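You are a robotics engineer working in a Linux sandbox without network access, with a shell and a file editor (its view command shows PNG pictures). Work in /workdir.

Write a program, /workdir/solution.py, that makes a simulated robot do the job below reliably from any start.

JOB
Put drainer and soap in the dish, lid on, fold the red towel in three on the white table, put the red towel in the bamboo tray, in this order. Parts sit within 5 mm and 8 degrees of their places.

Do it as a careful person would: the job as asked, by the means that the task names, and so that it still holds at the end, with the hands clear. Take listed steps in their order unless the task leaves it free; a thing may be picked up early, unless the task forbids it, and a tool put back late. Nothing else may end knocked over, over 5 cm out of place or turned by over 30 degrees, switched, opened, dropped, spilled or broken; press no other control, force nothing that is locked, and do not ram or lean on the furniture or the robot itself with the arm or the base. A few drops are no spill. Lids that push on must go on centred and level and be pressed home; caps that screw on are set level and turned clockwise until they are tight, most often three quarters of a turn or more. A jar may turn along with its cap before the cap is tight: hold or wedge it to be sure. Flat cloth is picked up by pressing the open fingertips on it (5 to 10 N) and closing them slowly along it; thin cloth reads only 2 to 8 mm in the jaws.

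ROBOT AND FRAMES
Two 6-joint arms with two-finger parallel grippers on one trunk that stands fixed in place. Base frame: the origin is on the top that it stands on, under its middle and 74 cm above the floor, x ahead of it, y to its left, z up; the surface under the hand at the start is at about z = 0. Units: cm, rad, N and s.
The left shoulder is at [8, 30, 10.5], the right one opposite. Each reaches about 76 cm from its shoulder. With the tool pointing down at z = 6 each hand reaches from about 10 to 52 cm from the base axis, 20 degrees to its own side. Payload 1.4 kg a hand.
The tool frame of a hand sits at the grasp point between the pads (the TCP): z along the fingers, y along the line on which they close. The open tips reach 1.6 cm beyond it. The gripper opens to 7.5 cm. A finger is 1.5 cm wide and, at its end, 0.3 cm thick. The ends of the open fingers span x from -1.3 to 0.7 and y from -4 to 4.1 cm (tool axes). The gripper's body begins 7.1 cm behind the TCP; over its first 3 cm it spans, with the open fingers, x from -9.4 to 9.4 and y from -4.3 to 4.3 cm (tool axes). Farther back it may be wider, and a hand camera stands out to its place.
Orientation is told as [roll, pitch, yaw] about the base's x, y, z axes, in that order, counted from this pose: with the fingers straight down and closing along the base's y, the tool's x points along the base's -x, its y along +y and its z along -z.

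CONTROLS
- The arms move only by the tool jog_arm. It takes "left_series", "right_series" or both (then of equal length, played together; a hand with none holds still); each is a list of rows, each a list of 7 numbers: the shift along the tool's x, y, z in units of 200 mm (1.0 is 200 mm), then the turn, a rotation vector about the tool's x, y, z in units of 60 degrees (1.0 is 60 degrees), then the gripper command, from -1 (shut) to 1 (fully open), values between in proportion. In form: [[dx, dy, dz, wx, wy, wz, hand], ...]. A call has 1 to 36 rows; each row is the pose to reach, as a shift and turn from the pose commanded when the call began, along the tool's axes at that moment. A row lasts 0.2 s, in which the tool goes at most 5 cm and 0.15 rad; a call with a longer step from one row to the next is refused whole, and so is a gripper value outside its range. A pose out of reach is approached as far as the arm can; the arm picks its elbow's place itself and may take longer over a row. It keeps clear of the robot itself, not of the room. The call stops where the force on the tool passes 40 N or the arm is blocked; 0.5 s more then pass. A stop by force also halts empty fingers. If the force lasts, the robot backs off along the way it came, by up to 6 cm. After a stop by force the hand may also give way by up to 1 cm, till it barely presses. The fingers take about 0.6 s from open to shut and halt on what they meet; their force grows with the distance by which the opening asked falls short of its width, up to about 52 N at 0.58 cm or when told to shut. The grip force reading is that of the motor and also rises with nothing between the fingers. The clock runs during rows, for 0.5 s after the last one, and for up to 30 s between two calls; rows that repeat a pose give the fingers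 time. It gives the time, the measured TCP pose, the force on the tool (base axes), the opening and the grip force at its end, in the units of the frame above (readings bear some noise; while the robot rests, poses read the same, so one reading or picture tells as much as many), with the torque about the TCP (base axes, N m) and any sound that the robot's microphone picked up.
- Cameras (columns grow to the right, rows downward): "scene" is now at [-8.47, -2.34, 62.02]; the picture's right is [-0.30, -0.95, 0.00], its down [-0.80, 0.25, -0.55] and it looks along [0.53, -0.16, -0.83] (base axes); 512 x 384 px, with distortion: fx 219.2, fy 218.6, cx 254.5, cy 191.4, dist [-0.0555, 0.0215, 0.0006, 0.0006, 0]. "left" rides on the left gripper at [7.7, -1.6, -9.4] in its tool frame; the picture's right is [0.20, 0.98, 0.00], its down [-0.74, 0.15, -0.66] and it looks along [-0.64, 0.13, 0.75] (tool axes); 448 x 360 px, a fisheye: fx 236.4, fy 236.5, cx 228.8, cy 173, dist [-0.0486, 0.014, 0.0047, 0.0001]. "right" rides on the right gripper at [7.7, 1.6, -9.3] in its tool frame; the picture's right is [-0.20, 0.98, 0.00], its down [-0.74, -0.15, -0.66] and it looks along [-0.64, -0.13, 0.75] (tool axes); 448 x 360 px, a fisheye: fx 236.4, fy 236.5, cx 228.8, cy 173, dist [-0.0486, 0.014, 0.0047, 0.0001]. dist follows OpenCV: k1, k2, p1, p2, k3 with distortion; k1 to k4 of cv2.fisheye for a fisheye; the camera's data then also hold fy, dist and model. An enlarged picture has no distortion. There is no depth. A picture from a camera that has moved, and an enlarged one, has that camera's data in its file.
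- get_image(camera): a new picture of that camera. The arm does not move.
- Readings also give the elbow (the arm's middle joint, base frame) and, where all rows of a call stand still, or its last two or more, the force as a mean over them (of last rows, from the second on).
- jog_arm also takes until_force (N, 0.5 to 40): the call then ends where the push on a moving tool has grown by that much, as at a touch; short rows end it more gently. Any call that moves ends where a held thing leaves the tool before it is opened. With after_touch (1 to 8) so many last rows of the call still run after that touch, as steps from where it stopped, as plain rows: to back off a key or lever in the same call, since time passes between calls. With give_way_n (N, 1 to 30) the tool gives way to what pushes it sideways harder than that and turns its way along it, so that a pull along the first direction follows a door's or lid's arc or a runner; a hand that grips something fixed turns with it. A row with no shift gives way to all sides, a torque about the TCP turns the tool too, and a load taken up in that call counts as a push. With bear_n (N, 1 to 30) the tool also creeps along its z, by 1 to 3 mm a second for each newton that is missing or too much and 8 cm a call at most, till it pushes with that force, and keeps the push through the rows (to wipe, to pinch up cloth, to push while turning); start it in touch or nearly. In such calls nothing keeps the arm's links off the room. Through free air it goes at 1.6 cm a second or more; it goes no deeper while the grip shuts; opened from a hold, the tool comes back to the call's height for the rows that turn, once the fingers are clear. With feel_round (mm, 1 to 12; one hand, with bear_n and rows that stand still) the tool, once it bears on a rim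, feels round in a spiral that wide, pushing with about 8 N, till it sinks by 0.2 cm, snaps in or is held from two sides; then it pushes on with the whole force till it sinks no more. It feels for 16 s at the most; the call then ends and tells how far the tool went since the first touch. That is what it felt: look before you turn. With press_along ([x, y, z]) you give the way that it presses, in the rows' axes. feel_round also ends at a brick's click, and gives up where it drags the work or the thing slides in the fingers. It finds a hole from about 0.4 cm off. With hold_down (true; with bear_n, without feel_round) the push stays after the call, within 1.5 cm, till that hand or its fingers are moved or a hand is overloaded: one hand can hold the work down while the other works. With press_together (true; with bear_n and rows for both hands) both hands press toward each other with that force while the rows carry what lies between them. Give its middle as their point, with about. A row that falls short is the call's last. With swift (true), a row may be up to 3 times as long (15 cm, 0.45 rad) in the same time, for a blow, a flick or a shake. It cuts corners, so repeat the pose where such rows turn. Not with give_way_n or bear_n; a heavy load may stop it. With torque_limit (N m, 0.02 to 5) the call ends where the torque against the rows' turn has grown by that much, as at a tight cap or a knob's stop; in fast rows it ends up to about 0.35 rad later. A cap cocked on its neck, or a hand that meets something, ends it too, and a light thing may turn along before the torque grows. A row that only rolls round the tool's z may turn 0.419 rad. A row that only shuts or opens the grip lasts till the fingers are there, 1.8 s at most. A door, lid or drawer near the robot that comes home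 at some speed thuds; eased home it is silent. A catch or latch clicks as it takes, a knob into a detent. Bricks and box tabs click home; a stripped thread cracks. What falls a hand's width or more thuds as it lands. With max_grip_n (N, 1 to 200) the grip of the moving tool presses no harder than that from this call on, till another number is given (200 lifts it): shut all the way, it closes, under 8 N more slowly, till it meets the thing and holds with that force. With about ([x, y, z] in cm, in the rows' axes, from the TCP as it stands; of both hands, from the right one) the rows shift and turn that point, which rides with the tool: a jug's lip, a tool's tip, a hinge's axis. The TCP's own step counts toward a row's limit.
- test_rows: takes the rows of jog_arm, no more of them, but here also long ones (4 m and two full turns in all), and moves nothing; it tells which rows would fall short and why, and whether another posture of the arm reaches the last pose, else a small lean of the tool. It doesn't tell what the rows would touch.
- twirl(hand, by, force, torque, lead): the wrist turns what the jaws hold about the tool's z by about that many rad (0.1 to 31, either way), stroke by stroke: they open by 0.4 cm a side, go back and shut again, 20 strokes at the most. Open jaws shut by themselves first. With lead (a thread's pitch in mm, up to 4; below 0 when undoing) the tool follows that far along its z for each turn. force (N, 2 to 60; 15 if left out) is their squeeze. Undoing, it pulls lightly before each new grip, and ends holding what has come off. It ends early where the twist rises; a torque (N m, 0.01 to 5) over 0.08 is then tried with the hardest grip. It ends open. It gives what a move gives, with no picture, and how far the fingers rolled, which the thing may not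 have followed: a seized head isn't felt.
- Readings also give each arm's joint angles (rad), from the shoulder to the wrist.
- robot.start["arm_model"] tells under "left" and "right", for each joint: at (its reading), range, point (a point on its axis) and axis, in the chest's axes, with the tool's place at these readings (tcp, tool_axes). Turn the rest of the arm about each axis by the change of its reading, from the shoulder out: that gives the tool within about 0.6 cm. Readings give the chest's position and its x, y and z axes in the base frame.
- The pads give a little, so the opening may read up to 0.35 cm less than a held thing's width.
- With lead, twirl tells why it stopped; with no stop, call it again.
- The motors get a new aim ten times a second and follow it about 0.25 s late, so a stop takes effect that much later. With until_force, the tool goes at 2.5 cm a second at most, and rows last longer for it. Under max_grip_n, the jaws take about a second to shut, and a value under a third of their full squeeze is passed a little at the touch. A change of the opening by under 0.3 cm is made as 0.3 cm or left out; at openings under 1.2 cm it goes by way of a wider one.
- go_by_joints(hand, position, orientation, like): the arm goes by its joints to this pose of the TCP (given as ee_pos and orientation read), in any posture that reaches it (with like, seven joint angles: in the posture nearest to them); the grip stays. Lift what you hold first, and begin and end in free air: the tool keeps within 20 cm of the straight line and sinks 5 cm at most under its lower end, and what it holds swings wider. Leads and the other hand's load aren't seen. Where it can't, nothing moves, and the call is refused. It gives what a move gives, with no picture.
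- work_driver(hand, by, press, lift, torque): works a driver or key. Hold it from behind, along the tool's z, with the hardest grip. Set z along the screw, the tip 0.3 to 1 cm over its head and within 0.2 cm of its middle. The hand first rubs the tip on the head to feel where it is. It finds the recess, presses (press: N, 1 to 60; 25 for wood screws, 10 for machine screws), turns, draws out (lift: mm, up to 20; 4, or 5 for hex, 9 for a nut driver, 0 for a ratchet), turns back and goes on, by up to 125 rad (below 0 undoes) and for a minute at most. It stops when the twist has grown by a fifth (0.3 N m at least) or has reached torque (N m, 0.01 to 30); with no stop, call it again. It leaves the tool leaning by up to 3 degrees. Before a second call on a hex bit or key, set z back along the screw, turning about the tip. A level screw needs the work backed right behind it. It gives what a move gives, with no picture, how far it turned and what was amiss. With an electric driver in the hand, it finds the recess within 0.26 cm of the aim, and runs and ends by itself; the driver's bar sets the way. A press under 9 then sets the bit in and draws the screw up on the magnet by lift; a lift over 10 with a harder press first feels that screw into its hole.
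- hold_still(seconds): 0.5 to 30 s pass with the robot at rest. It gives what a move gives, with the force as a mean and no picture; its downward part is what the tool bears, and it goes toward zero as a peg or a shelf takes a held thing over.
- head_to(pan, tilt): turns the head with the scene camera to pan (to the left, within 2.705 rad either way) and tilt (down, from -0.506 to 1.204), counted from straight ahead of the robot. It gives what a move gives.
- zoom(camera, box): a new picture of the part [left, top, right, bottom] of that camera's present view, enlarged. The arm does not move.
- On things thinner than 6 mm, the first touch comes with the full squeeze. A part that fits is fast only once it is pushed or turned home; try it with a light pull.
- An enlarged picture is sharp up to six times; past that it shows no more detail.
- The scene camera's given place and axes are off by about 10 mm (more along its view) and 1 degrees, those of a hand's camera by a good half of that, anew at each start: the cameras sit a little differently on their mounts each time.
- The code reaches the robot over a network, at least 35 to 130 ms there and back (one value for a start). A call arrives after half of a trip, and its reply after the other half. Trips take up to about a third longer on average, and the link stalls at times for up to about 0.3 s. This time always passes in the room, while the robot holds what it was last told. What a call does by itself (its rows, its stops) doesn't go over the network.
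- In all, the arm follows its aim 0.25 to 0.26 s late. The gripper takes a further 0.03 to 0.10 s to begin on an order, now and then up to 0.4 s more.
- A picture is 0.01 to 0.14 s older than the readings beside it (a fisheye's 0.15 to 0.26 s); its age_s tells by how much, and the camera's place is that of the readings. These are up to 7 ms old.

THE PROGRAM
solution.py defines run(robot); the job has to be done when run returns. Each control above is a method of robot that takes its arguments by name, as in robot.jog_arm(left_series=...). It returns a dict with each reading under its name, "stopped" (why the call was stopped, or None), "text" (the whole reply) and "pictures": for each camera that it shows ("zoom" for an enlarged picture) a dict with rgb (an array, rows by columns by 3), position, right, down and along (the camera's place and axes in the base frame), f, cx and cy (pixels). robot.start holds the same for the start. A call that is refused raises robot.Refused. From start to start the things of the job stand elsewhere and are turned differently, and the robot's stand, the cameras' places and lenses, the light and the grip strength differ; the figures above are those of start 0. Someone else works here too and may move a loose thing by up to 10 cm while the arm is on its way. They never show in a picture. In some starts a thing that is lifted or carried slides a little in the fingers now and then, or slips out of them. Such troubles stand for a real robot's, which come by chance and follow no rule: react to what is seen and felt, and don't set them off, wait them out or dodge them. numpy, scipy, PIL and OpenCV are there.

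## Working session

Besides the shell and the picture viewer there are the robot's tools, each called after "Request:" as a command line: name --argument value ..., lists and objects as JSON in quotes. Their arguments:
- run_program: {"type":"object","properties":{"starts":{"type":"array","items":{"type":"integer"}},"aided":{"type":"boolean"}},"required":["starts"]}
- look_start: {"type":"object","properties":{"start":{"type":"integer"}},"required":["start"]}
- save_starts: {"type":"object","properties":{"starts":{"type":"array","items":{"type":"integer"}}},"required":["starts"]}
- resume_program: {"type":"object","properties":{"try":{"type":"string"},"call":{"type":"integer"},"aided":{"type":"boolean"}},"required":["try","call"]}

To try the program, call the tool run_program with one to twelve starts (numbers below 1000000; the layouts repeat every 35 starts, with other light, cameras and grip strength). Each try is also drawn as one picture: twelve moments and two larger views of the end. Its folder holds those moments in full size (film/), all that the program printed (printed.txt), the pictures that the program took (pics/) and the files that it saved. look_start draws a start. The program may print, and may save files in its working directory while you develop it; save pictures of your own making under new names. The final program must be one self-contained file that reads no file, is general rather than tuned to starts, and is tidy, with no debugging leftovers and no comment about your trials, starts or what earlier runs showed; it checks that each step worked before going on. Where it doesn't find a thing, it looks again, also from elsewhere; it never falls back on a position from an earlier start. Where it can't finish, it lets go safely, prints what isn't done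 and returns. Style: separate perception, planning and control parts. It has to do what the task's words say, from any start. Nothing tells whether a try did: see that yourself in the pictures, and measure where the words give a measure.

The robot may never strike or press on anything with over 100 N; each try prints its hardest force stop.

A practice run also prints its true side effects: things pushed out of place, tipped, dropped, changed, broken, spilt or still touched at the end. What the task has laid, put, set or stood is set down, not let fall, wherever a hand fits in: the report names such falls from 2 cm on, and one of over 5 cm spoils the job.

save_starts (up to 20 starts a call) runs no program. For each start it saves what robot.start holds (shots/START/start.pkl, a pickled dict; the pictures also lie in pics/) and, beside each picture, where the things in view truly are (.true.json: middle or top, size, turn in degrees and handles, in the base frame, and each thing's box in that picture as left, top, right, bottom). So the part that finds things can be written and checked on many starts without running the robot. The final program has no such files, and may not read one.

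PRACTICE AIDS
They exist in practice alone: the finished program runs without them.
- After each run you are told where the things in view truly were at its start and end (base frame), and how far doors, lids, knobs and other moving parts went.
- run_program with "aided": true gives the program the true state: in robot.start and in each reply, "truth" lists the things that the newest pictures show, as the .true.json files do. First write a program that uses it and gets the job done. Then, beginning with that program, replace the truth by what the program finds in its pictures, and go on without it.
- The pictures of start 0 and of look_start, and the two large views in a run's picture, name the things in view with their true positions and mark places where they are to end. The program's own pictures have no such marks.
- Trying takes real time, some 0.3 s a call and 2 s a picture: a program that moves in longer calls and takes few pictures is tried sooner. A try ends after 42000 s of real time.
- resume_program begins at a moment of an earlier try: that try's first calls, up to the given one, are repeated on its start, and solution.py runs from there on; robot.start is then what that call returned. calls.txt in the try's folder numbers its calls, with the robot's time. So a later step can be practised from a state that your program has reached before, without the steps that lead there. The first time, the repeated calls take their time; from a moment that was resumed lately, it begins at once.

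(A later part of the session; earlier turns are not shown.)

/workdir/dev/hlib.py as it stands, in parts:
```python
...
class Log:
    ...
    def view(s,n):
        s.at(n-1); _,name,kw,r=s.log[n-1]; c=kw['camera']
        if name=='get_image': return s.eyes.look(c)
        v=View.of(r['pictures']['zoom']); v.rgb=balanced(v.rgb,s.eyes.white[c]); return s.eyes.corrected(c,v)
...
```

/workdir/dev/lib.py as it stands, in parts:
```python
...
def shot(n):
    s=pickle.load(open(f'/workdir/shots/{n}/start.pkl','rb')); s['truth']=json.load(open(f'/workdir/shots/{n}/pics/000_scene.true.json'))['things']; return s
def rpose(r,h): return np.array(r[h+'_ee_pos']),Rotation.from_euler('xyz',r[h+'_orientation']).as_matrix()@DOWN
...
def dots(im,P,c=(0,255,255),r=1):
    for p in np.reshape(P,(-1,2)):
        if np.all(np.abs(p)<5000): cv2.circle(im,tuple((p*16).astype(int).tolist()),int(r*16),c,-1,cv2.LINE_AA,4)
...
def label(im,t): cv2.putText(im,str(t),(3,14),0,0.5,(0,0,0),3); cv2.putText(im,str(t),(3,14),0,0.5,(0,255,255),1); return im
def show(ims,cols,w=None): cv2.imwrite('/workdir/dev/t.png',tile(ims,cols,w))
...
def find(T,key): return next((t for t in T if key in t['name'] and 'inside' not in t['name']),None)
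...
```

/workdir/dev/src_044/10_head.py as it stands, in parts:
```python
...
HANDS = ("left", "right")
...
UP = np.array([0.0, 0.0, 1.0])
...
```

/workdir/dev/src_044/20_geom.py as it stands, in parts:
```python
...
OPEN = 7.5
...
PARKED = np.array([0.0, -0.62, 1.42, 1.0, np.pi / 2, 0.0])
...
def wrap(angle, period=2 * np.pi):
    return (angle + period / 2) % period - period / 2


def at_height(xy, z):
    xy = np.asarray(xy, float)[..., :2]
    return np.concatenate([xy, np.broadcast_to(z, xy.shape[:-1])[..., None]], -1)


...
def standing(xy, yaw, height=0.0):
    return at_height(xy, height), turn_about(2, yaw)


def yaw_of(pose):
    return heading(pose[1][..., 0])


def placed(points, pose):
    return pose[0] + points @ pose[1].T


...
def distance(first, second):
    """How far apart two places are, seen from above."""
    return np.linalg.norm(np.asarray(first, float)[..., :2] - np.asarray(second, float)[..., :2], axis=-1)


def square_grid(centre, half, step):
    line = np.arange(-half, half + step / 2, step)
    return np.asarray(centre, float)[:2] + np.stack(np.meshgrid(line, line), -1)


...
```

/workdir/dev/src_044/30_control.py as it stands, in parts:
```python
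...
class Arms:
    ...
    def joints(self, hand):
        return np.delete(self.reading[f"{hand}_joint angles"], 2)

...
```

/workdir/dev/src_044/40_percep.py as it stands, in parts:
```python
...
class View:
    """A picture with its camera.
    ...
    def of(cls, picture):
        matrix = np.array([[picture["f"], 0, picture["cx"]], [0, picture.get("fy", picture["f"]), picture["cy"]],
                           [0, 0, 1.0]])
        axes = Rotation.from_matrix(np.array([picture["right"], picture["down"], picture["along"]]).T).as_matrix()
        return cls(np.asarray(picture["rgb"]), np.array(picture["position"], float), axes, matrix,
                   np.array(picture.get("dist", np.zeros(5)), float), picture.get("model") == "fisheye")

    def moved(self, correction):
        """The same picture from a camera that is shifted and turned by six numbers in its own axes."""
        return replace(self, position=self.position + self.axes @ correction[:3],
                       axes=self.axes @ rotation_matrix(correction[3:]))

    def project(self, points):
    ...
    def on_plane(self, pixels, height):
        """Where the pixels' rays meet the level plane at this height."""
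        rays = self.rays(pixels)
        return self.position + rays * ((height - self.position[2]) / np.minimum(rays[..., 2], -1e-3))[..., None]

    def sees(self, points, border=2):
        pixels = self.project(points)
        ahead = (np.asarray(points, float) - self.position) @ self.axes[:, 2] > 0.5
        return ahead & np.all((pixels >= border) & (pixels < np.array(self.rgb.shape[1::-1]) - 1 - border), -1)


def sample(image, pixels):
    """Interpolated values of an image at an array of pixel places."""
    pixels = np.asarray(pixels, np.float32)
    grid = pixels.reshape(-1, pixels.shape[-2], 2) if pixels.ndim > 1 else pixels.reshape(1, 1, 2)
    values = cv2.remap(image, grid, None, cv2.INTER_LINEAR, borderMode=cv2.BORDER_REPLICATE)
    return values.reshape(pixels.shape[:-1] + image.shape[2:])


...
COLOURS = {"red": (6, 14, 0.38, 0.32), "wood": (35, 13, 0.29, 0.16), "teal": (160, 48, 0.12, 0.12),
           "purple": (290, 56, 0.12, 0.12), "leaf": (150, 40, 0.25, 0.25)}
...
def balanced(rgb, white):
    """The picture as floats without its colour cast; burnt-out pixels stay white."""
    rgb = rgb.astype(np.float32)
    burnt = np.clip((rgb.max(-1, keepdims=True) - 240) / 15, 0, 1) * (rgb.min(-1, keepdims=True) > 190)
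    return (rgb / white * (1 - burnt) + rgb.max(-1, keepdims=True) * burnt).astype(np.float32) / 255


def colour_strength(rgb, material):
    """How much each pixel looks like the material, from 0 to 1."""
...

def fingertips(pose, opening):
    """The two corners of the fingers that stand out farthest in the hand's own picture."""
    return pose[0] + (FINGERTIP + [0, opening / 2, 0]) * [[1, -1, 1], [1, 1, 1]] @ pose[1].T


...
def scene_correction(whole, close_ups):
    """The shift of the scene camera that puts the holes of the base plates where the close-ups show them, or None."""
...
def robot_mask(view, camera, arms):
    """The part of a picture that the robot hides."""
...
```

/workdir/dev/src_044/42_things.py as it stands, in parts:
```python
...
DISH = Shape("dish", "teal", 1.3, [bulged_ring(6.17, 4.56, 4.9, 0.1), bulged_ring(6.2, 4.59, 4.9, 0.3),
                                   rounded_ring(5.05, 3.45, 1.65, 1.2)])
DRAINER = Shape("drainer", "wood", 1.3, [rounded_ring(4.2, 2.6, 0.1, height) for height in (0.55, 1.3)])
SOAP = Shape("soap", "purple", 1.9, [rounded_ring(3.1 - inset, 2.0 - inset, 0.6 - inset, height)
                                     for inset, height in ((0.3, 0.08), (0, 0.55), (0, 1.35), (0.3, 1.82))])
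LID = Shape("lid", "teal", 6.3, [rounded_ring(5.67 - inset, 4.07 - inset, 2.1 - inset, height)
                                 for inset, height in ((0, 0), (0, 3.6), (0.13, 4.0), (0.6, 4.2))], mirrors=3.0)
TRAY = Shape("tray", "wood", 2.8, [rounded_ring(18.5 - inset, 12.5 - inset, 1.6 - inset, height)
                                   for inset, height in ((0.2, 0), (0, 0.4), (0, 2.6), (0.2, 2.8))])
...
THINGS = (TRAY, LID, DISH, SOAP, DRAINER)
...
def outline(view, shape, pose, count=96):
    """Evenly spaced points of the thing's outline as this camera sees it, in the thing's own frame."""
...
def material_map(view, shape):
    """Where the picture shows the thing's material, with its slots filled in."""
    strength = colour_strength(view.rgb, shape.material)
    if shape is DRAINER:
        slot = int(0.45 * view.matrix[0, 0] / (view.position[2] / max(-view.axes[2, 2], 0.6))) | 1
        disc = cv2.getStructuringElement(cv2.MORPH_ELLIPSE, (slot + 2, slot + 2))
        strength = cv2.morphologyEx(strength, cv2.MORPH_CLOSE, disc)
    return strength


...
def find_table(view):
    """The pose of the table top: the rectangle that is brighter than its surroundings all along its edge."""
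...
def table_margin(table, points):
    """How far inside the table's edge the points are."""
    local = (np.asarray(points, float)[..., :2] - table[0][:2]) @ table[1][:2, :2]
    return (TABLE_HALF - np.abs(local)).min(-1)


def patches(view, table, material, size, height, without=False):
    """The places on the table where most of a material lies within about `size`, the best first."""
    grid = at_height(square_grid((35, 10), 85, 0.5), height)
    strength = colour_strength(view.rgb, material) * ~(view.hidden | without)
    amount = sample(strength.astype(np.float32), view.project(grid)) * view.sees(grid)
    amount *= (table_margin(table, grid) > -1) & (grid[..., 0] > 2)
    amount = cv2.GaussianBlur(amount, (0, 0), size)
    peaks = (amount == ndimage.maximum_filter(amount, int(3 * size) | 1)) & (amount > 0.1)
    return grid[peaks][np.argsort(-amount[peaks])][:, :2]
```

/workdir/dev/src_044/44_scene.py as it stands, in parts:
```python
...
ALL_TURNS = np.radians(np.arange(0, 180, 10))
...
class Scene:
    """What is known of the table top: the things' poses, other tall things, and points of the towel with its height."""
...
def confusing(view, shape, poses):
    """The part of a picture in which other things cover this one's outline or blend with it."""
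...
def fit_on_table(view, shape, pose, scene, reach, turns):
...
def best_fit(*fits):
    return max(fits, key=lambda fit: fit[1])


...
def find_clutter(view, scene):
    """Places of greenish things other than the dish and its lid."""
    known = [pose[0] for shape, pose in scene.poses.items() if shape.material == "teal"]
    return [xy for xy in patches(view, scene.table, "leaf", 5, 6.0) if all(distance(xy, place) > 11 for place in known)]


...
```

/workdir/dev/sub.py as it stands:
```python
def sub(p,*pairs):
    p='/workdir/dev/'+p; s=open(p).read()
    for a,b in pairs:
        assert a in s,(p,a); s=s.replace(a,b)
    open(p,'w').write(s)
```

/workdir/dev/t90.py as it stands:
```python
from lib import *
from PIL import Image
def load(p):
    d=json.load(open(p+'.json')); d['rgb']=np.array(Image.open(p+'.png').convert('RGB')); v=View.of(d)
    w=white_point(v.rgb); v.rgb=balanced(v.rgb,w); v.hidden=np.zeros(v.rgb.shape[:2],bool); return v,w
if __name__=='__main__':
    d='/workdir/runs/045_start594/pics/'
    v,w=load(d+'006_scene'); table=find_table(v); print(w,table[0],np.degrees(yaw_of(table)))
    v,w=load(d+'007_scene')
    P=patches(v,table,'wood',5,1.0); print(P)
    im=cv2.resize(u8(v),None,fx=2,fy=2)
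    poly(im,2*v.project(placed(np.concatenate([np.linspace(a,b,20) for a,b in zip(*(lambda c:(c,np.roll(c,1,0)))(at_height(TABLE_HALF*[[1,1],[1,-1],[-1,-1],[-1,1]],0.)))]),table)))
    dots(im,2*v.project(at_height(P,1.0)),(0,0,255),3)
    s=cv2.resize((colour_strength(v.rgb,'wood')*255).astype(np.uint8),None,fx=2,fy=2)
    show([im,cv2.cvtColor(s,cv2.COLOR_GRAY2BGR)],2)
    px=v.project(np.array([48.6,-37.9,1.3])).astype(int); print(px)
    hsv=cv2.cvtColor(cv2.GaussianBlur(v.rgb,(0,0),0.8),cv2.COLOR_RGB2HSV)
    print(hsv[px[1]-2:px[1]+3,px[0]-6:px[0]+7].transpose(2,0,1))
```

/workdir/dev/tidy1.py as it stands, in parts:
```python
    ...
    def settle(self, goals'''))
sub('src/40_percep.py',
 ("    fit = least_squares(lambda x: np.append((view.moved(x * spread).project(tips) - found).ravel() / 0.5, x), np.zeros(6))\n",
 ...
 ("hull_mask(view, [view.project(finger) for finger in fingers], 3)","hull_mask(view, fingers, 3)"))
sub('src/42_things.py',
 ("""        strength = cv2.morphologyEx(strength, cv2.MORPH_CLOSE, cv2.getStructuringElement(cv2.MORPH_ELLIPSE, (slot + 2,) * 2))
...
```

View /workdir/dev/t.png

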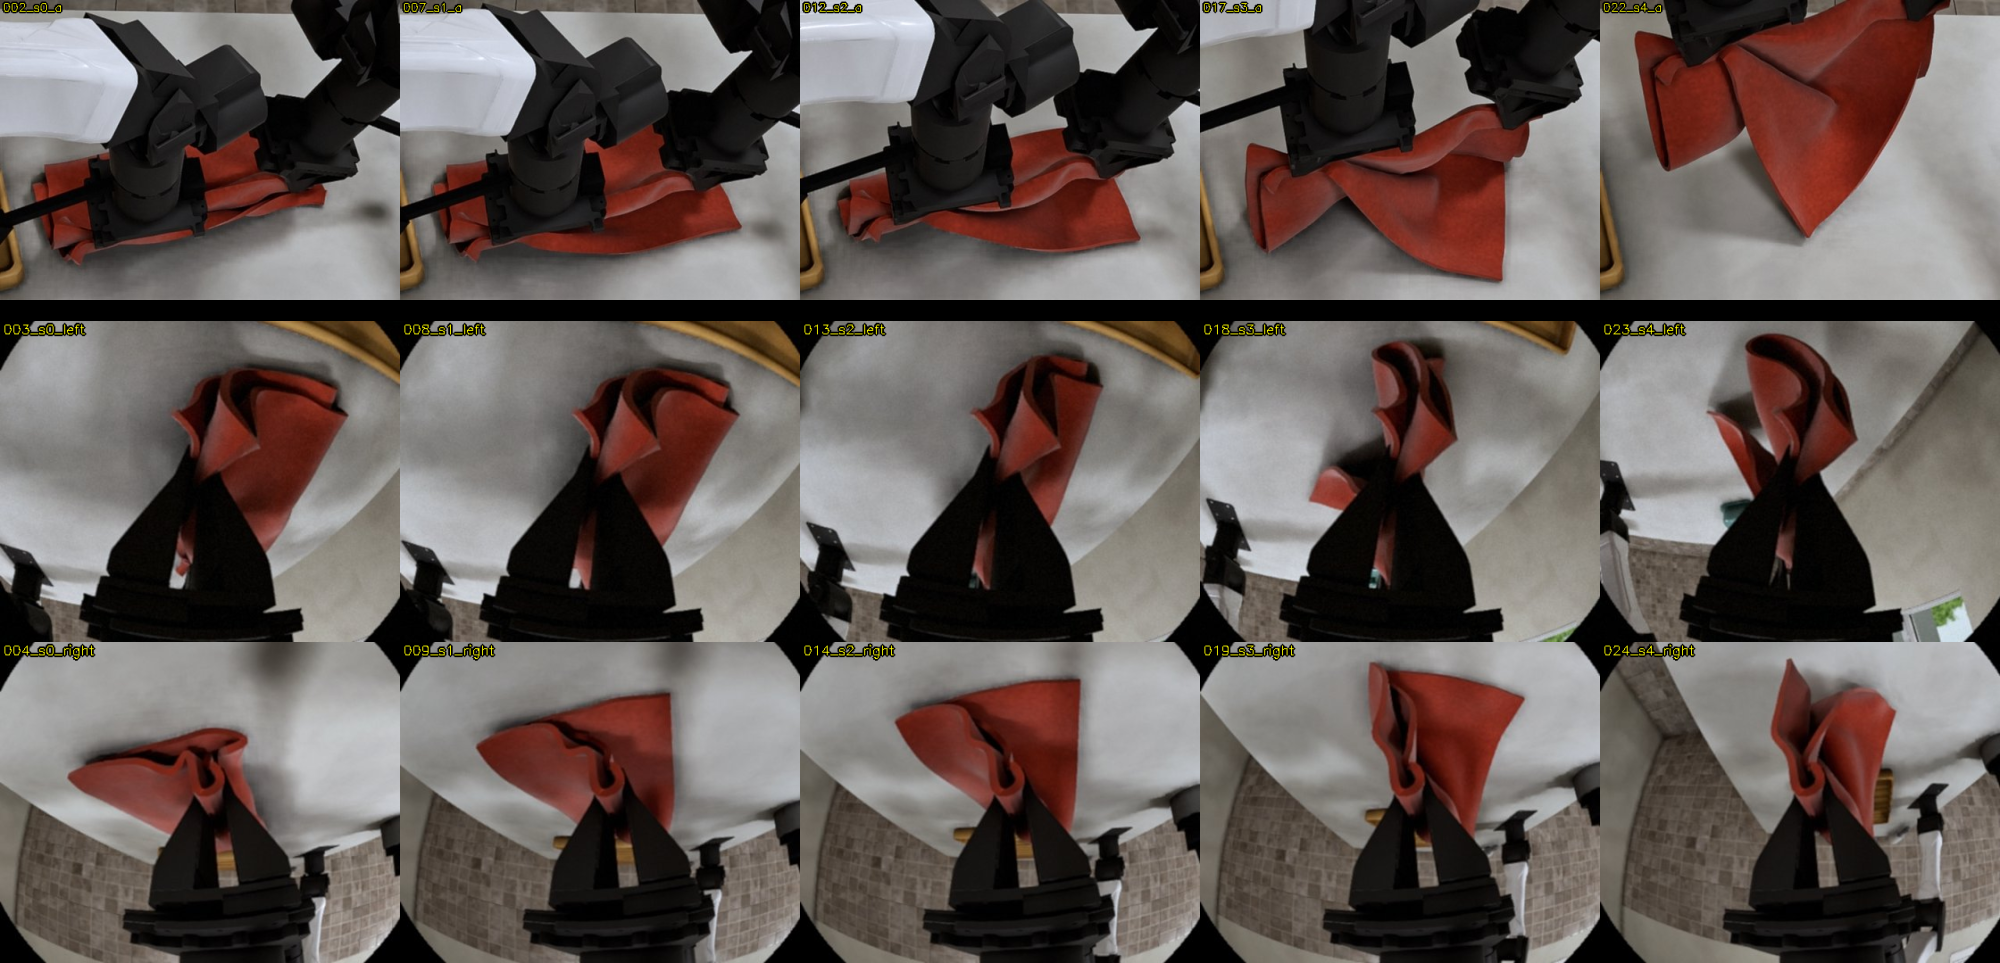

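Request:
save_starts --starts '[1014,1049,1084,1119,1154,1189,1224,1259,1020,1055,1090,1125,1022,1057,1092,1127,1012,1047,1082,1117]'

```text
shots/1014: start.pkl, pics/000_scene.true.json, pics/000_right.true.json, pics/000_left.true.json
shots/1049: start.pkl, pics/000_scene.true.json, pics/000_right.true.json, pics/000_left.true.json
shots/1084: start.pkl, pics/000_scene.true.json, pics/000_right.true.json, pics/000_left.true.json
shots/1119: start.pkl, pics/000_scene.true.json, pics/000_right.true.json, pics/000_left.true.json
shots/1154: start.pkl, pics/000_scene.true.json, pics/000_right.true.json, pics/000_left.true.json
shots/1189: start.pkl, pics/000_scene.true.json, pics/000_right.true.json, pics/000_left.true.json
shots/1224: start.pkl, pics/000_scene.true.json, pics/000_right.true.json, pics/000_left.true.json
shots/1259: start.pkl, pics/000_scene.true.json, pics/000_right.true.json, pics/000_left.true.json
shots/1020: start.pkl, pics/000_scene.true.json, pics/000_right.true.json, pics/000_left.true.json
shots/1055: start.pkl, pics/000_scene.true.json, pics/000_right.true.json, pics/000_left.true.json
shots/1090: start.pkl, pics/000_scene.true.json, pics/000_right.true.json, pics/000_left.true.json
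shots/1125: start.pkl, pics/000_scene.true.json, pics/000_right.true.json, pics/000_left.true.json
shots/1022: start.pkl, pics/000_scene.true.json, pics/000_right.true.json, pics/000_left.true.json
shots/1057: start.pkl, pics/000_scene.true.json, pics/000_right.true.json, pics/000_left.true.json
shots/1092: start.pkl, pics/000_scene.true.json, pics/000_right.true.json, pics/000_left.true.json
shots/1127: start.pkl, pics/000_scene.true.json, pics/000_right.true.json, pics/000_left.true.json
shots/1012: start.pkl, pics/000_scene.true.json, pics/000_right.true.json, pics/000_left.true.json
shots/1047: start.pkl, pics/000_scene.true.json, pics/000_right.true.json, pics/000_left.true.json
shots/1082: start.pkl, pics/000_scene.true.json, pics/000_right.true.json, pics/000_left.true.json
shots/1117: start.pkl, pics/000_scene.true.json, pics/000_right.true.json, pics/000_left.true.json
```

```bash
cd /workdir/dev
cat > t92.py <<'EOF'
# collects overviews with table + truth -> ov.pkl
from t90 import *
truth={}
for n in sorted(map(int,os.listdir('/workdir/shots'))):
    for f in glob.glob(f'/workdir/shots/{n}/pics/*.true.json'):
        for t in json.load(open(f))['things']: truth.setdefault(n%35,{}).setdefault(t['name'],t)
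out=pickle.load(open('ov.pkl','rb')) if os.path.exists('ov.pkl') else {}
for d in sorted(glob.glob('/workdir/runs/0*')):
    n=int(d.split('start')[1])
    if n in out or not os.path.exists(d+'/pics/007_scene.png') or not os.path.exists(d+'/pics/005_zoom.png') or int(d.split('/')[-1][:3]) in (25,26,27,28,29,38,39,40,46): continue
    w=load(d+'/pics/003_scene')[0]; c=scene_correction(w,{h:load(d+f'/pics/00{k}_zoom')[0] for h,k in zip(HANDS,(4,5))})
    if c is None: print('no corr',d); c=np.zeros(6)
    table=find_table(load(d+'/pics/006_scene')[0].moved(c)); out[n]=(d,c,table,truth[n%35])
pickle.dump(out,open('ov.pkl','wb'))
print(len(out),[ (k,len(v)) for k,v in truth.items() if not find(v.values(),'drainer')])
E=[]
for n,(d,c,table,T) in out.items():
    t=find(T.values(),'table'); E.append([*((table[0][:2]-t.get('centre',t.get('top'))[:2])@table[1][:2,:2]),wrap(np.degrees(yaw_of(table))-t['yaw'],180),n])
print(t); E=np.array(E); print(np.percentile(np.abs(E),[50,90,100],0))
print(sorted({tuple(np.round(find(T.values(),'table')['size'],1)) for T in truth.values()}))
print(sorted({k for T in truth.values() for k in T}))
EOF
time python3 t92.py
```

```text
188 []
{'name': 'white table', 'top': [29.0, 10.5, 0.0], 'size': [138.0, 70.0], 'yaw': 88.0}
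[[  0.41   0.39   0.   442.5 ]
 [  1.32   1.68   1.   584.3 ]
 [  2.47   2.34   1.   603.  ]]
[(np.float64(138.0), np.float64(70.0))]
['bamboo tray', 'bamboo tray inside', 'lint roller', 'purple soap bar', 'red towel', 'slatted soap drainer', 'succulent', 'teal china lid', 'teal soap dish', 'white table']
real	6m42.686s
user	6m18.947s
sys	0m1.101s
```

```bash
cd /workdir/dev; cat > t93.py <<'EOF'
from t90 import *
ov=pickle.load(open('ov.pkl','rb'))
class A:
    def joints(s,h): return PARKED
    def width(s,h): return OPEN
KEY={TRAY:'tray',LID:'lid',DISH:'dish',SOAP:'soap bar',DRAINER:'drainer'}
def tp(T,s): t=find(T.values(),KEY[s]); return t and standing(t['centre'],np.radians(t['yaw']+(90 if s is TRAY else 0)))
def data():
    for n,(d,c,table,T) in ov.items():
        v=load(d+'/pics/007_scene')[0].moved(c); v.hidden=robot_mask(v,'scene',A())
        yield n,v,table,{s:tp(T,s) for s in THINGS if tp(T,s)}
if __name__=='__main__':
    R={s:[] for s in THINGS}; M=[]; S=[]
    for n,v,table,P in data():
        for s in (DRAINER,SOAP,LID,DISH):
            if s not in P: continue
            others={o:p for o,p in P.items() if o.material==s.material and THINGS.index(o)<THINGS.index(s)}
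            c=patches(v,table,s.material,5,1.0,confusing(v,s,others)); hit=np.flatnonzero(distance(c,P[s][0])<4.5)
            R[s].append((n,int(hit[0]) if len(hit) else 99))
        M.append([table_margin(table,P[s][0]) for s in (DRAINER,SOAP,LID,DISH) if s in P])
        hsv=cv2.cvtColor(cv2.GaussianBlur(v.rgb,(0,0),0.8),cv2.COLOR_RGB2HSV)
        px=v.project(placed(at_height(square_grid((0,0),1.5,.5),1.3),P[DRAINER])); S.append([*np.median(sample(hsv,px),(0,1)),sample(colour_strength(v.rgb,'wood'),px).mean(),n])
    for s,r in R.items(): print(s.name,[(n,k) for n,k in r if k>(1 if s is LID else 0)])
    print(np.sort([min(m) for m in M])[:15]); S=np.array(S); print(S[np.argsort(S[:,3])[:14]]); print(np.percentile(S,[0,5,50,95,100],0))
EOF
time python3 t93.py
```

```text
tray []
lid [(58, 99), (549, 99)]
dish [(68, 1), (103, 1)]
soap []
drainer [(159, 99), (530, 1), (594, 8)]
[4.17 4.18 4.18 4.18 4.18 4.18 4.18 4.18 4.62 4.73 4.91 4.91 5.08 5.3  5.55]
[[ 28.37   0.16   0.6    0.01 159.  ]
 [ 32.53   0.17   0.66   0.16 594.  ]
 [ 29.98   0.18   0.69   0.26 530.  ]
 [ 38.11   0.21   0.75   0.56 599.  ]
 [ 42.87   0.19   0.83   0.57  46.  ]
 [ 38.51   0.26   0.72   0.7   34.  ]
 [ 36.12   0.28   0.7    0.76  44.  ]
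 [ 32.54   0.34   0.56   0.8  567.  ]
 [ 36.11   0.27   0.74   0.82  82.  ]
 [ 37.57   0.29   0.71   0.84   0.  ]
 [ 38.28   0.31   0.72   0.89 204.  ]
 [ 35.3    0.35   0.59   0.89 541.  ]
 [ 34.97   0.37   0.56   0.91  40.  ]
 [ 37.54   0.31   0.7    0.91  58.  ]]
[[ 28.37   0.16   0.31   0.01   0.  ]
 [ 33.15   0.3    0.46   0.86  19.7 ]
 [ 35.47   0.52   0.57   1.   442.5 ]
 [ 38.48   0.62   0.72   1.   593.65]
 [ 42.87   0.64   0.83   1.   603.  ]]
real	0m37.473s
user	0m28.440s
sys	0m5.913s
```

Request:
save_starts --starts '[1034,1069,1104,1139,1174,1209,1244,1279,1019,1054,1089,1124,1026,1061,1096,1131,1024,1059,1027,1062]'

```text
shots/1034: start.pkl, pics/000_scene.true.json, pics/000_right.true.json, pics/000_left.true.json
shots/1069: start.pkl, pics/000_scene.true.json, pics/000_right.true.json, pics/000_left.true.json
shots/1104: start.pkl, pics/000_scene.true.json, pics/000_right.true.json, pics/000_left.true.json
shots/1139: start.pkl, pics/000_scene.true.json, pics/000_right.true.json, pics/000_left.true.json
shots/1174: start.pkl, pics/000_scene.true.json, pics/000_right.true.json, pics/000_left.true.json
shots/1209: start.pkl, pics/000_scene.true.json, pics/000_right.true.json, pics/000_left.true.json
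shots/1244: start.pkl, pics/000_scene.true.json, pics/000_right.true.json, pics/000_left.true.json
shots/1279: start.pkl, pics/000_scene.true.json, pics/000_right.true.json, pics/000_left.true.json
shots/1019: start.pkl, pics/000_scene.true.json, pics/000_right.true.json, pics/000_left.true.json
shots/1054: start.pkl, pics/000_scene.true.json, pics/000_right.true.json, pics/000_left.true.json
shots/1089: start.pkl, pics/000_scene.true.json, pics/000_right.true.json, pics/000_left.true.json
shots/1124: start.pkl, pics/000_scene.true.json, pics/000_right.true.json, pics/000_left.true.json
shots/1026: start.pkl, pics/000_scene.true.json, pics/000_right.true.json, pics/000_left.true.json
shots/1061: start.pkl, pics/000_scene.true.json, pics/000_right.true.json, pics/000_left.true.json
shots/1096: start.pkl, pics/000_scene.true.json, pics/000_right.true.json, pics/000_left.true.json
shots/1131: start.pkl, pics/000_scene.true.json, pics/000_right.true.json, pics/000_left.true.json
shots/1024: start.pkl, pics/000_scene.true.json, pics/000_right.true.json, pics/000_left.true.json
shots/1059: start.pkl, pics/000_scene.true.json, pics/000_right.true.json, pics/000_left.true.json
shots/1027: start.pkl, pics/000_scene.true.json, pics/000_right.true.json, pics/000_left.true.json
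shots/1062: start.pkl, pics/000_scene.true.json, pics/000_right.true.json, pics/000_left.true.json
```

```bash
cd /workdir/dev; cat > t94.py <<'EOF'
from t93 import *
ims=[]
for n,v,table,P in data():
    if n not in (159,594,530,599,46,34,44,567): continue
    px=v.project(P[DRAINER][0]+1.3*UP).astype(int); im=u8(v)[max(px[1]-30,0):px[1]+30,px[0]-40:px[0]+40]
    ims.append(label(cv2.resize(im,(400,300),interpolation=cv2.INTER_CUBIC),n))
    d,c=ov[n][:2]; best=None
    for f in sorted(glob.glob(d+'/pics/0[0-3]*_zoom.png'))[2:]:
        z=load(f[:-4])[0].moved(c); z.rgb=balanced(np.array(Image.open(f).convert('RGB')),load(d+'/pics/007_scene')[1])
        e=np.linalg.norm(z.project(P[DRAINER][0])-np.array(z.rgb.shape[1::-1])/2)
        if best is None or e<best[0]-20: best=(e,z)
    z=best[1]; ims.append(cv2.resize(u8(z),(400,300))); ims.append(cv2.resize(cv2.cvtColor((material_map(z,DRAINER)*255).astype(np.uint8),cv2.COLOR_GRAY2BGR),(400,300)))
show(ims,6,330)
EOF
python3 t94.py
```

```text
(no output)
```

View /workdir/dev/t.png

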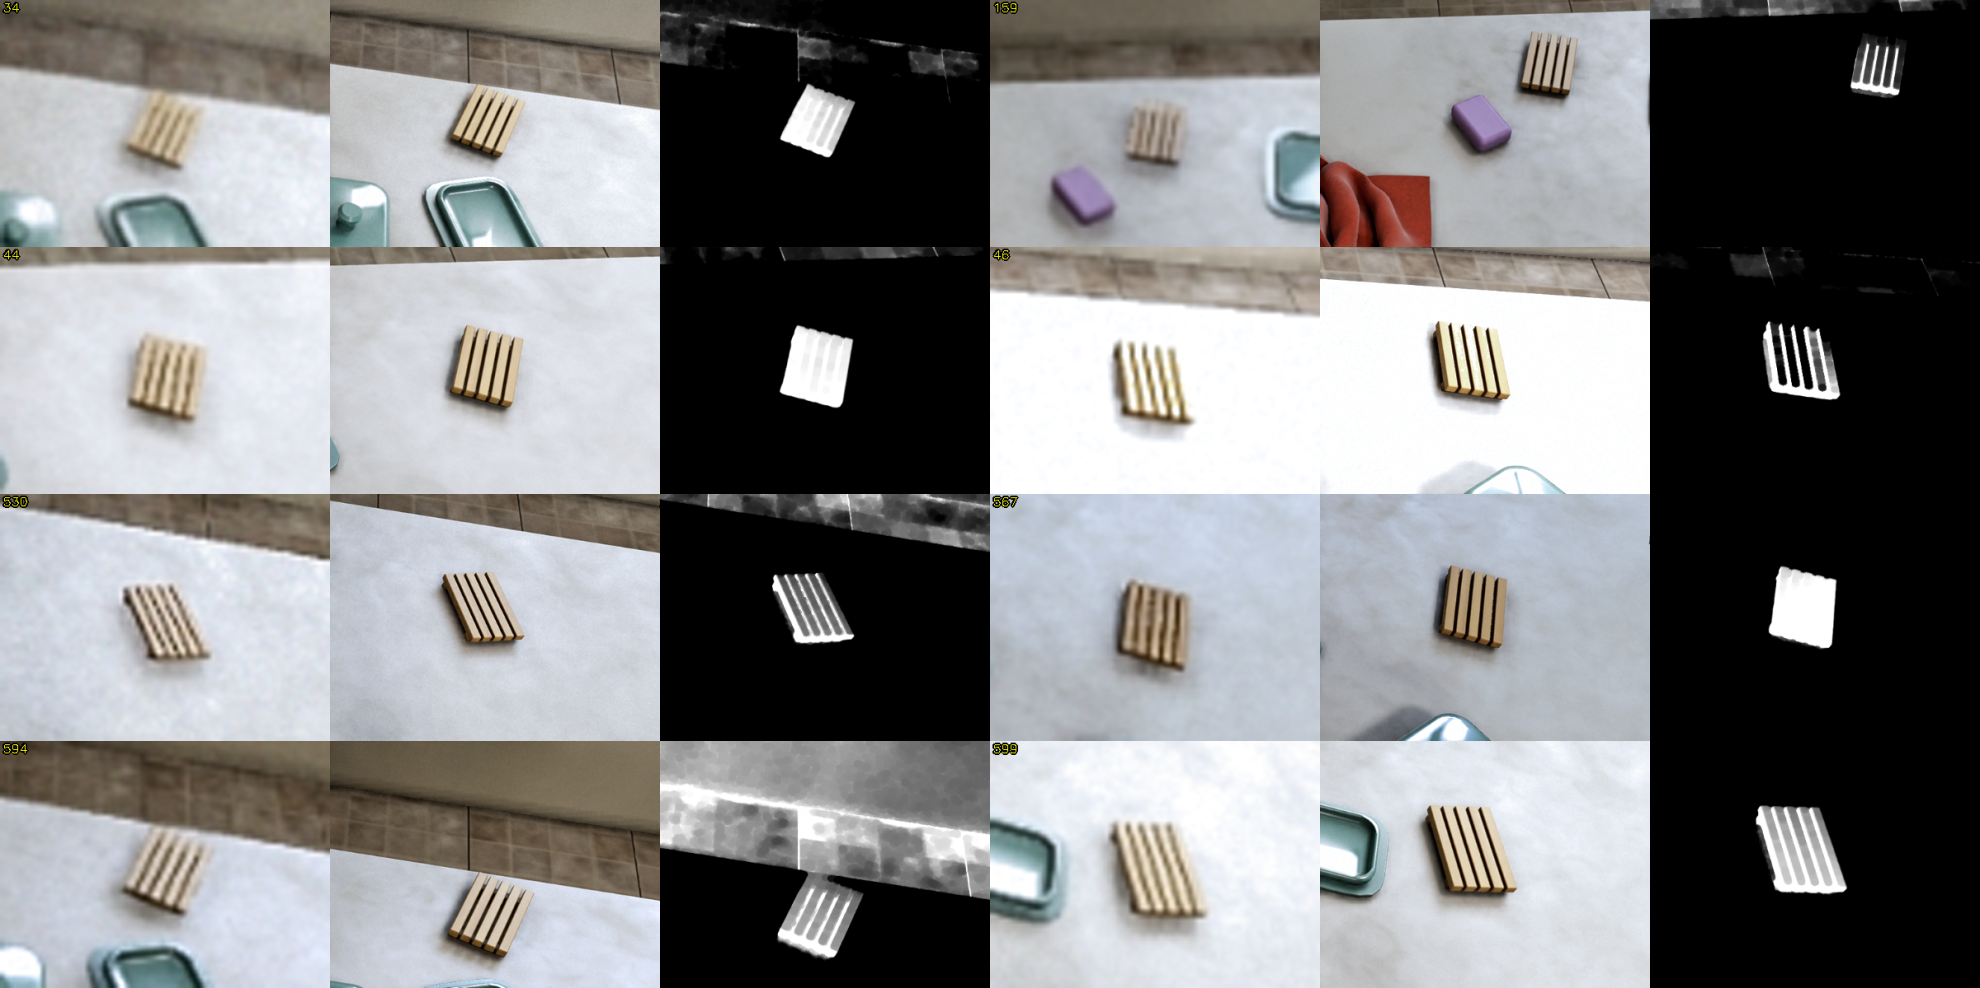

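```bash
cd /workdir/dev; grep -n "patches(" src/*.py; python3 - <<'EOF'
from sub import sub
sub('src/42_things.py',
('''def patches(view, table, material, size, height, without=False):
    """The places on the table where most of a material lies within about `size`, the best first."""
    grid = at_height(square_grid((35, 10), 85, 0.5), height)
    strength = colour_strength(view.rgb, material) * ~(view.hidden | without)
    amount = sample(strength.astype(np.float32), view.project(grid)) * view.sees(grid)
    amount *= (table_margin(table, grid) > -1) & (grid[..., 0] > 2)
    amount = cv2.GaussianBlur(amount, (0, 0), size)
''','''def pale_wood(rgb, size):
    """How much each pixel looks like wood that glare has bleached: it is still warmer than the table round it."""
    hue, _, brightness = np.moveaxis(cv2.cvtColor(rgb, cv2.COLOR_RGB2HSV), -1, 0)
    warmth = np.log((rgb[..., 0] + 0.02) / (rgb[..., 2] + 0.02))
    warmer = ndimage.white_tophat(ndimage.gaussian_filter(warmth, 1.0), size)
    lit = brightness > 0.6 * ndimage.maximum_filter(brightness, size)
    return np.clip(warmer / 0.1 - 1, 0, 1) * lit * (np.abs(hue - COLOURS["wood"][0]) < 16)


def patches(view, table, material, size, height, without=False):
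    """The places on the table where most of a material lies within about `size`, the best first."""
    grid = at_height(square_grid((35, 10), 85, 0.5), height)
    pixels = view.project(grid)
    amount = sample(colour_strength(view.rgb, material), pixels)
    if material == "wood":
        amount = np.maximum(amount, pale_wood(sample(view.rgb, pixels), 3 * size))
    amount *= sample((~(view.hidden | without)).astype(np.float32), pixels) * view.sees(grid) * (grid[..., 0] > 2)
    amount = cv2.GaussianBlur(amount * (table_margin(table, view.on_plane(pixels, 0.0)) > 1 - height), (0, 0), size)
'''))
EOF
cat > t95.py <<'EOF'
from t93 import *
def shots():
    for n in sorted(map(int,os.listdir('/workdir/shots'))):
        v=load(f'/workdir/shots/{n}/pics/000_scene')[0]; s=shot(n); T={t['name']:t for t in s['truth']}
        class B:
            def joints(_,h): return np.delete(s[h+'_joint angles'],2)
            def width(_,h): return OPEN
        v.hidden=robot_mask(v,'scene',B()); t=find(T.values(),'table')
        P={k:tp(T,k) for k in THINGS if tp(T,k)}
        if DRAINER in P and sample(v.hidden.astype(np.float32),v.project(P[DRAINER][0]+UP))==0: yield n,v,standing(t['top'],np.radians(t['yaw'])),P
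if __name__=='__main__':
  for src in (data,shots):
    R={s:[] for s in THINGS}; C=[]
    for n,v,table,P in src():
        for s in THINGS if src is data else (DRAINER,):
            if s not in P: continue
            others={o:p for o,p in P.items() if o.material==s.material and THINGS.index(o)<THINGS.index(s)}
            c=patches(v,table,s.material,16 if s is TRAY else 5,1.0,confusing(v,s,others)); hit=np.flatnonzero(distance(c,P[s][0])<(8 if s is TRAY else 3.5))
            R[s].append((n,int(hit[0]) if len(hit) else 99))
            if s is DRAINER: C.append(len(c))
    for s,r in R.items(): print(s.name,len(r),[(n,k) for n,k in r if k>(1 if s is LID else 0)])
    print(np.percentile(C,[0,50,90,100]))
EOF
time python3 t95.py
```

```text
src/42_things.py:184:def patches(view, table, material, size, height, without=False):
src/44_scene.py:89:    for xy in patches(whole, scene.table, shape.material, size, 1.0, confusing(whole, shape, others))[:4]:
src/44_scene.py:104:    return [xy for xy in patches(view, scene.table, "leaf", 5, 6.0) if all(distance(xy, place) > 11 for place in known)]
tray 188 []
lid 188 [(58, 99), (94, 99), (56, 99), (59, 99), (93, 99), (548, 99), (549, 99), (583, 99), (584, 99), (478, 99), (479, 99)]
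dish 188 [(68, 1)]
soap 188 []
drainer 188 []
[1. 1. 2. 7.]
tray 0 []
lid 0 []
dish 0 []
soap 0 []
drainer 65 [(1055, 99), (1096, 99), (1124, 99)]
[ 1.  2.  5. 12.]
real	1m3.662s
user	0m53.871s
sys	0m5.381s
```

```bash
cd /workdir/dev; python3 - <<'EOF'
from sub import sub
sub('src/42_things.py',
('''    amount *= sample((~(view.hidden | without)).astype(np.float32), pixels) * view.sees(grid) * (grid[..., 0] > 2)
    amount = cv2.GaussianBlur(amount * (table_margin(table, view.on_plane(pixels, 0.0)) > 1 - height), (0, 0), size)
''','''    amount *= sample((~(view.hidden | without)).astype(np.float32), pixels) * view.sees(grid)
    amount *= (table_margin(table, grid) > 1) & (grid[..., 0] > 2)
    amount = cv2.GaussianBlur(amount, (0, 0), size)
'''))
EOF
cat > t96.py <<'EOF'
from t95 import *
ims=[]
for n,v,table,P in shots():
    if n not in (1055,1096,1124): continue
    c=patches(v,table,'wood',5,1.0,confusing(v,DRAINER,{k:P[k] for k in P if k is TRAY})); print(n,P[DRAINER][0],c)
    im=cv2.resize(u8(v),None,fx=1.3,fy=1.3); dots(im,1.3*v.project(at_height(c,1.)),(0,0,255),2); ims.append(label(im,n))
show(ims,3)
bad=[]
for n,v,table,P in data():
    s=find(ov[n][3].values(),'succulent'); c=find_clutter(v,Scene(table,P))
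    if s and not (len(c) and distance(np.array(c),s['centre']).min()<5): bad.append((n,s['centre'][:2]))
print(len(bad),sorted({tuple(b[1]) for b in bad}))
EOF
python3 t96.py; SRC=src_044 python3 t96.py | tail -1; python3 t96.py >/dev/null
```

```text
1055 [ 41.8 -44.5   0. ] [[ 59.5  26. ]
 [ 46.5 -47. ]
 [ 52.   50. ]]
1096 [ 49.2 -49.5   0. ] [[ 43.5 -46. ]
 [ 65.   26. ]
 [ 59.  -21.5]
 [ 17.   21.5]
 [ 52.5 -71.5]
 [ 57.5 -36. ]
 [ 63.    9. ]
 [ 56.5 -48.5]
 [ 68.   53.5]
 [ 54.  -57.5]
 [ 61.   -6.5]
 [ 46.5  40. ]]
1124 [ 32.9 -40.6   0. ] [[ 37.  -41.5]
 [ 60.   53. ]
 [  6.5  36.5]
 [ 15.5  61.5]]
18 [(-10.9, -58.7), (-5.5, -60.7), (3.3, -50.3), (4.3, -67.3)]
18 [(-10.9, -58.7), (-5.5, -60.7), (3.3, -50.3), (4.3, -67.3)]
```

View /workdir/dev/t.png

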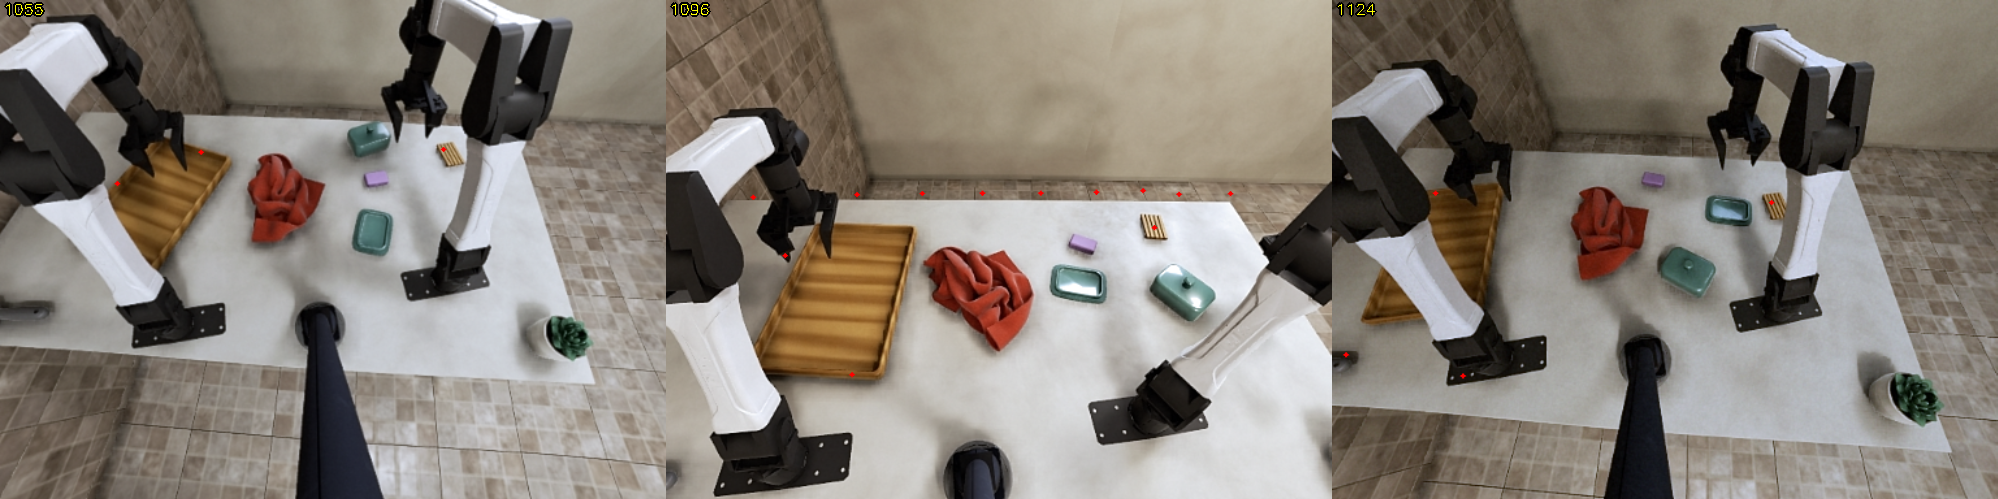

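```bash
cd /workdir/dev; cat > t97.py <<'EOF'
from t93 import *
rows=[]
for n,v,table,P in data():
    if n<int(sys.argv[1]) and n not in (159,46,34,44,82,204): continue
    d,c=ov[n][:2]; w=load(d+'/pics/007_scene')[1]; Z=[]
    for f in sorted(glob.glob(d+'/pics/0[01]?_zoom.png'))[2:10]:
        j=json.load(open(f[:-4]+'.json')); j['rgb']=balanced(np.array(Image.open(f).convert('RGB')),w); z=View.of(j).moved(c); Z.append(z)
    row=[n]
    for s in (DRAINER,SOAP,DISH,LID):
        if s not in P: row+=[1,0]; continue
        z=min(Z,key=lambda z:np.linalg.norm(z.project(P[s][0])-np.array(z.rgb.shape[1::-1])/2)+3*[id(k) for k in Z].index(id(z))); z.hidden=robot_mask(z,'scene',A())
        sc=Scene(table,{o:p for o,p in P.items() if THINGS.index(o)<THINGS.index(s)})
        fit=fit_on_table(z,s,standing(P[s][0]+[1,1,0],0.),sc,3.75,ALL_TURNS); fit=best_fit(fit,fit_on_table(z,s,fit[0],sc,2.5,ALL_TURNS+.09))
        row+=[fit[1],distance(fit[0][0],P[s][0])]
    rows.append(row)
R=np.array(rows)
for k,s in enumerate((DRAINER,SOAP,DISH,LID)): print(s.name,R[np.argsort(R[:,1+2*k])[:7]][:,[0,1+2*k,2+2*k]].round(2).tolist(),'err',np.sort(R[:,2+2*k])[-4:])
EOF
time python3 t97.py 400
```

```text
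drainer [[46.0, 0.48, 0.67], [159.0, 0.51, 0.06], [477.0, 0.63, 0.11], [530.0, 0.67, 0.23], [479.0, 0.68, 0.04], [584.0, 0.7, 0.09], [579.0, 0.72, 0.79]] err [0.42 0.51 0.67 0.79]
soap [[568.0, 0.7, 0.04], [533.0, 0.71, 0.22], [603.0, 0.72, 0.11], [46.0, 0.75, 0.29], [433.0, 0.91, 0.07], [593.0, 0.92, 0.14], [578.0, 0.94, 0.12]] err [0.4  0.43 0.43 0.46]
dish [[558.0, 0.6, 0.07], [482.0, 0.67, 0.19], [455.0, 0.7, 0.09], [430.0, 0.74, 0.43], [584.0, 0.74, 0.18], [535.0, 0.76, 0.52], [570.0, 0.76, 0.34]] err [0.41 0.43 0.52 0.55]
lid [[46.0, 0.7, 0.18], [544.0, 0.92, 0.03], [579.0, 0.92, 0.03], [600.0, 0.93, 0.04], [159.0, 0.96, 0.02], [550.0, 0.98, 0.08], [603.0, 0.98, 0.05]] err [0.2  0.2  0.23 0.3 ]
real	1m28.105s
user	1m18.722s
sys	0m1.496s
```

```bash
cd /workdir/dev; python3 - <<'EOF'
from sub import sub
sub('src/42_things.py',
('''        strength = cv2.morphologyEx(strength, cv2.MORPH_CLOSE, disc)
''','''        strength = strength if view.fisheye else np.maximum(strength, pale_wood(view.rgb, 16 * slot))
        strength = cv2.morphologyEx(strength, cv2.MORPH_CLOSE, disc)
'''))
s=open('src/42_things.py').read(); a=s.index('def pale_wood'); b=s.index('def patches'); f=s[a:b]
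open('src/42_things.py','w').write(s[:a]+s[b:])
sub('src/40_percep.py',('def fingertips(',f+'def fingertips('))
EOF
time python3 t97.py 400
```

```text
drainer [[46.0, 0.53, 0.39], [593.0, 0.59, 0.3], [477.0, 0.65, 0.16], [479.0, 0.7, 0.05], [584.0, 0.71, 0.1], [549.0, 0.73, 0.06], [595.0, 0.82, 0.17]] err [0.39 0.39 0.39 0.52]
soap [[568.0, 0.7, 0.04], [533.0, 0.71, 0.22], [603.0, 0.72, 0.11], [46.0, 0.75, 0.29], [433.0, 0.91, 0.07], [593.0, 0.92, 0.14], [578.0, 0.94, 0.12]] err [0.4  0.43 0.43 0.46]
dish [[558.0, 0.6, 0.07], [482.0, 0.67, 0.19], [455.0, 0.7, 0.09], [430.0, 0.74, 0.43], [584.0, 0.74, 0.18], [535.0, 0.76, 0.52], [570.0, 0.76, 0.34]] err [0.41 0.43 0.52 0.55]
lid [[46.0, 0.7, 0.18], [544.0, 0.92, 0.03], [579.0, 0.92, 0.03], [600.0, 0.93, 0.04], [159.0, 0.96, 0.02], [550.0, 0.98, 0.08], [603.0, 0.98, 0.05]] err [0.2  0.2  0.23 0.3 ]
real	1m29.612s
user	1m24.696s
sys	0m1.315s
```

```bash
cd /workdir/dev; cat > t98.py <<'EOF'
from t93 import *
ims=[]; want=list(map(int,sys.argv[1:]))
for k in list(ov):
    if k not in want: del ov[k]
for n,v,table,P in data():
    d,c=ov[n][:2]; w=load(d+'/pics/007_scene')[1]; Z=[]
    for f in sorted(glob.glob(d+'/pics/0[0123]?_zoom.png'))[2:(22 if n==594 else 10)]:
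        j=json.load(open(f[:-4]+'.json')); j['rgb']=balanced(np.array(Image.open(f).convert('RGB')),w); z=View.of(j).moved(c); Z.append(z)
    s=DRAINER
    z=min(Z,key=lambda z:np.linalg.norm(z.project(P[s][0])-np.array(z.rgb.shape[1::-1])/2)+3*[id(k) for k in Z].index(id(z))); z.hidden=robot_mask(z,'scene',A())
    sc=Scene(table,{o:p for o,p in P.items() if THINGS.index(o)<THINGS.index(s)})
    fit=fit_on_table(z,s,standing(P[s][0]+[1,1,0],0.),sc,3.75,ALL_TURNS); fit=best_fit(fit,fit_on_table(z,s,fit[0],sc,2.5,ALL_TURNS+.09))
    im=u8(z); dots(im,z.project(placed(outline(z,s,fit[0]),fit[0])),(0,0,255)); ims+=[label(im,f'{n} {fit[1]:.2f}'),cv2.cvtColor((material_map(z,s)*255).astype(np.uint8),cv2.COLOR_GRAY2BGR)]
show(ims,4,450)
EOF
python3 t98.py 46 593 477 479 549 594 595 159
```

```text
(no output)
```

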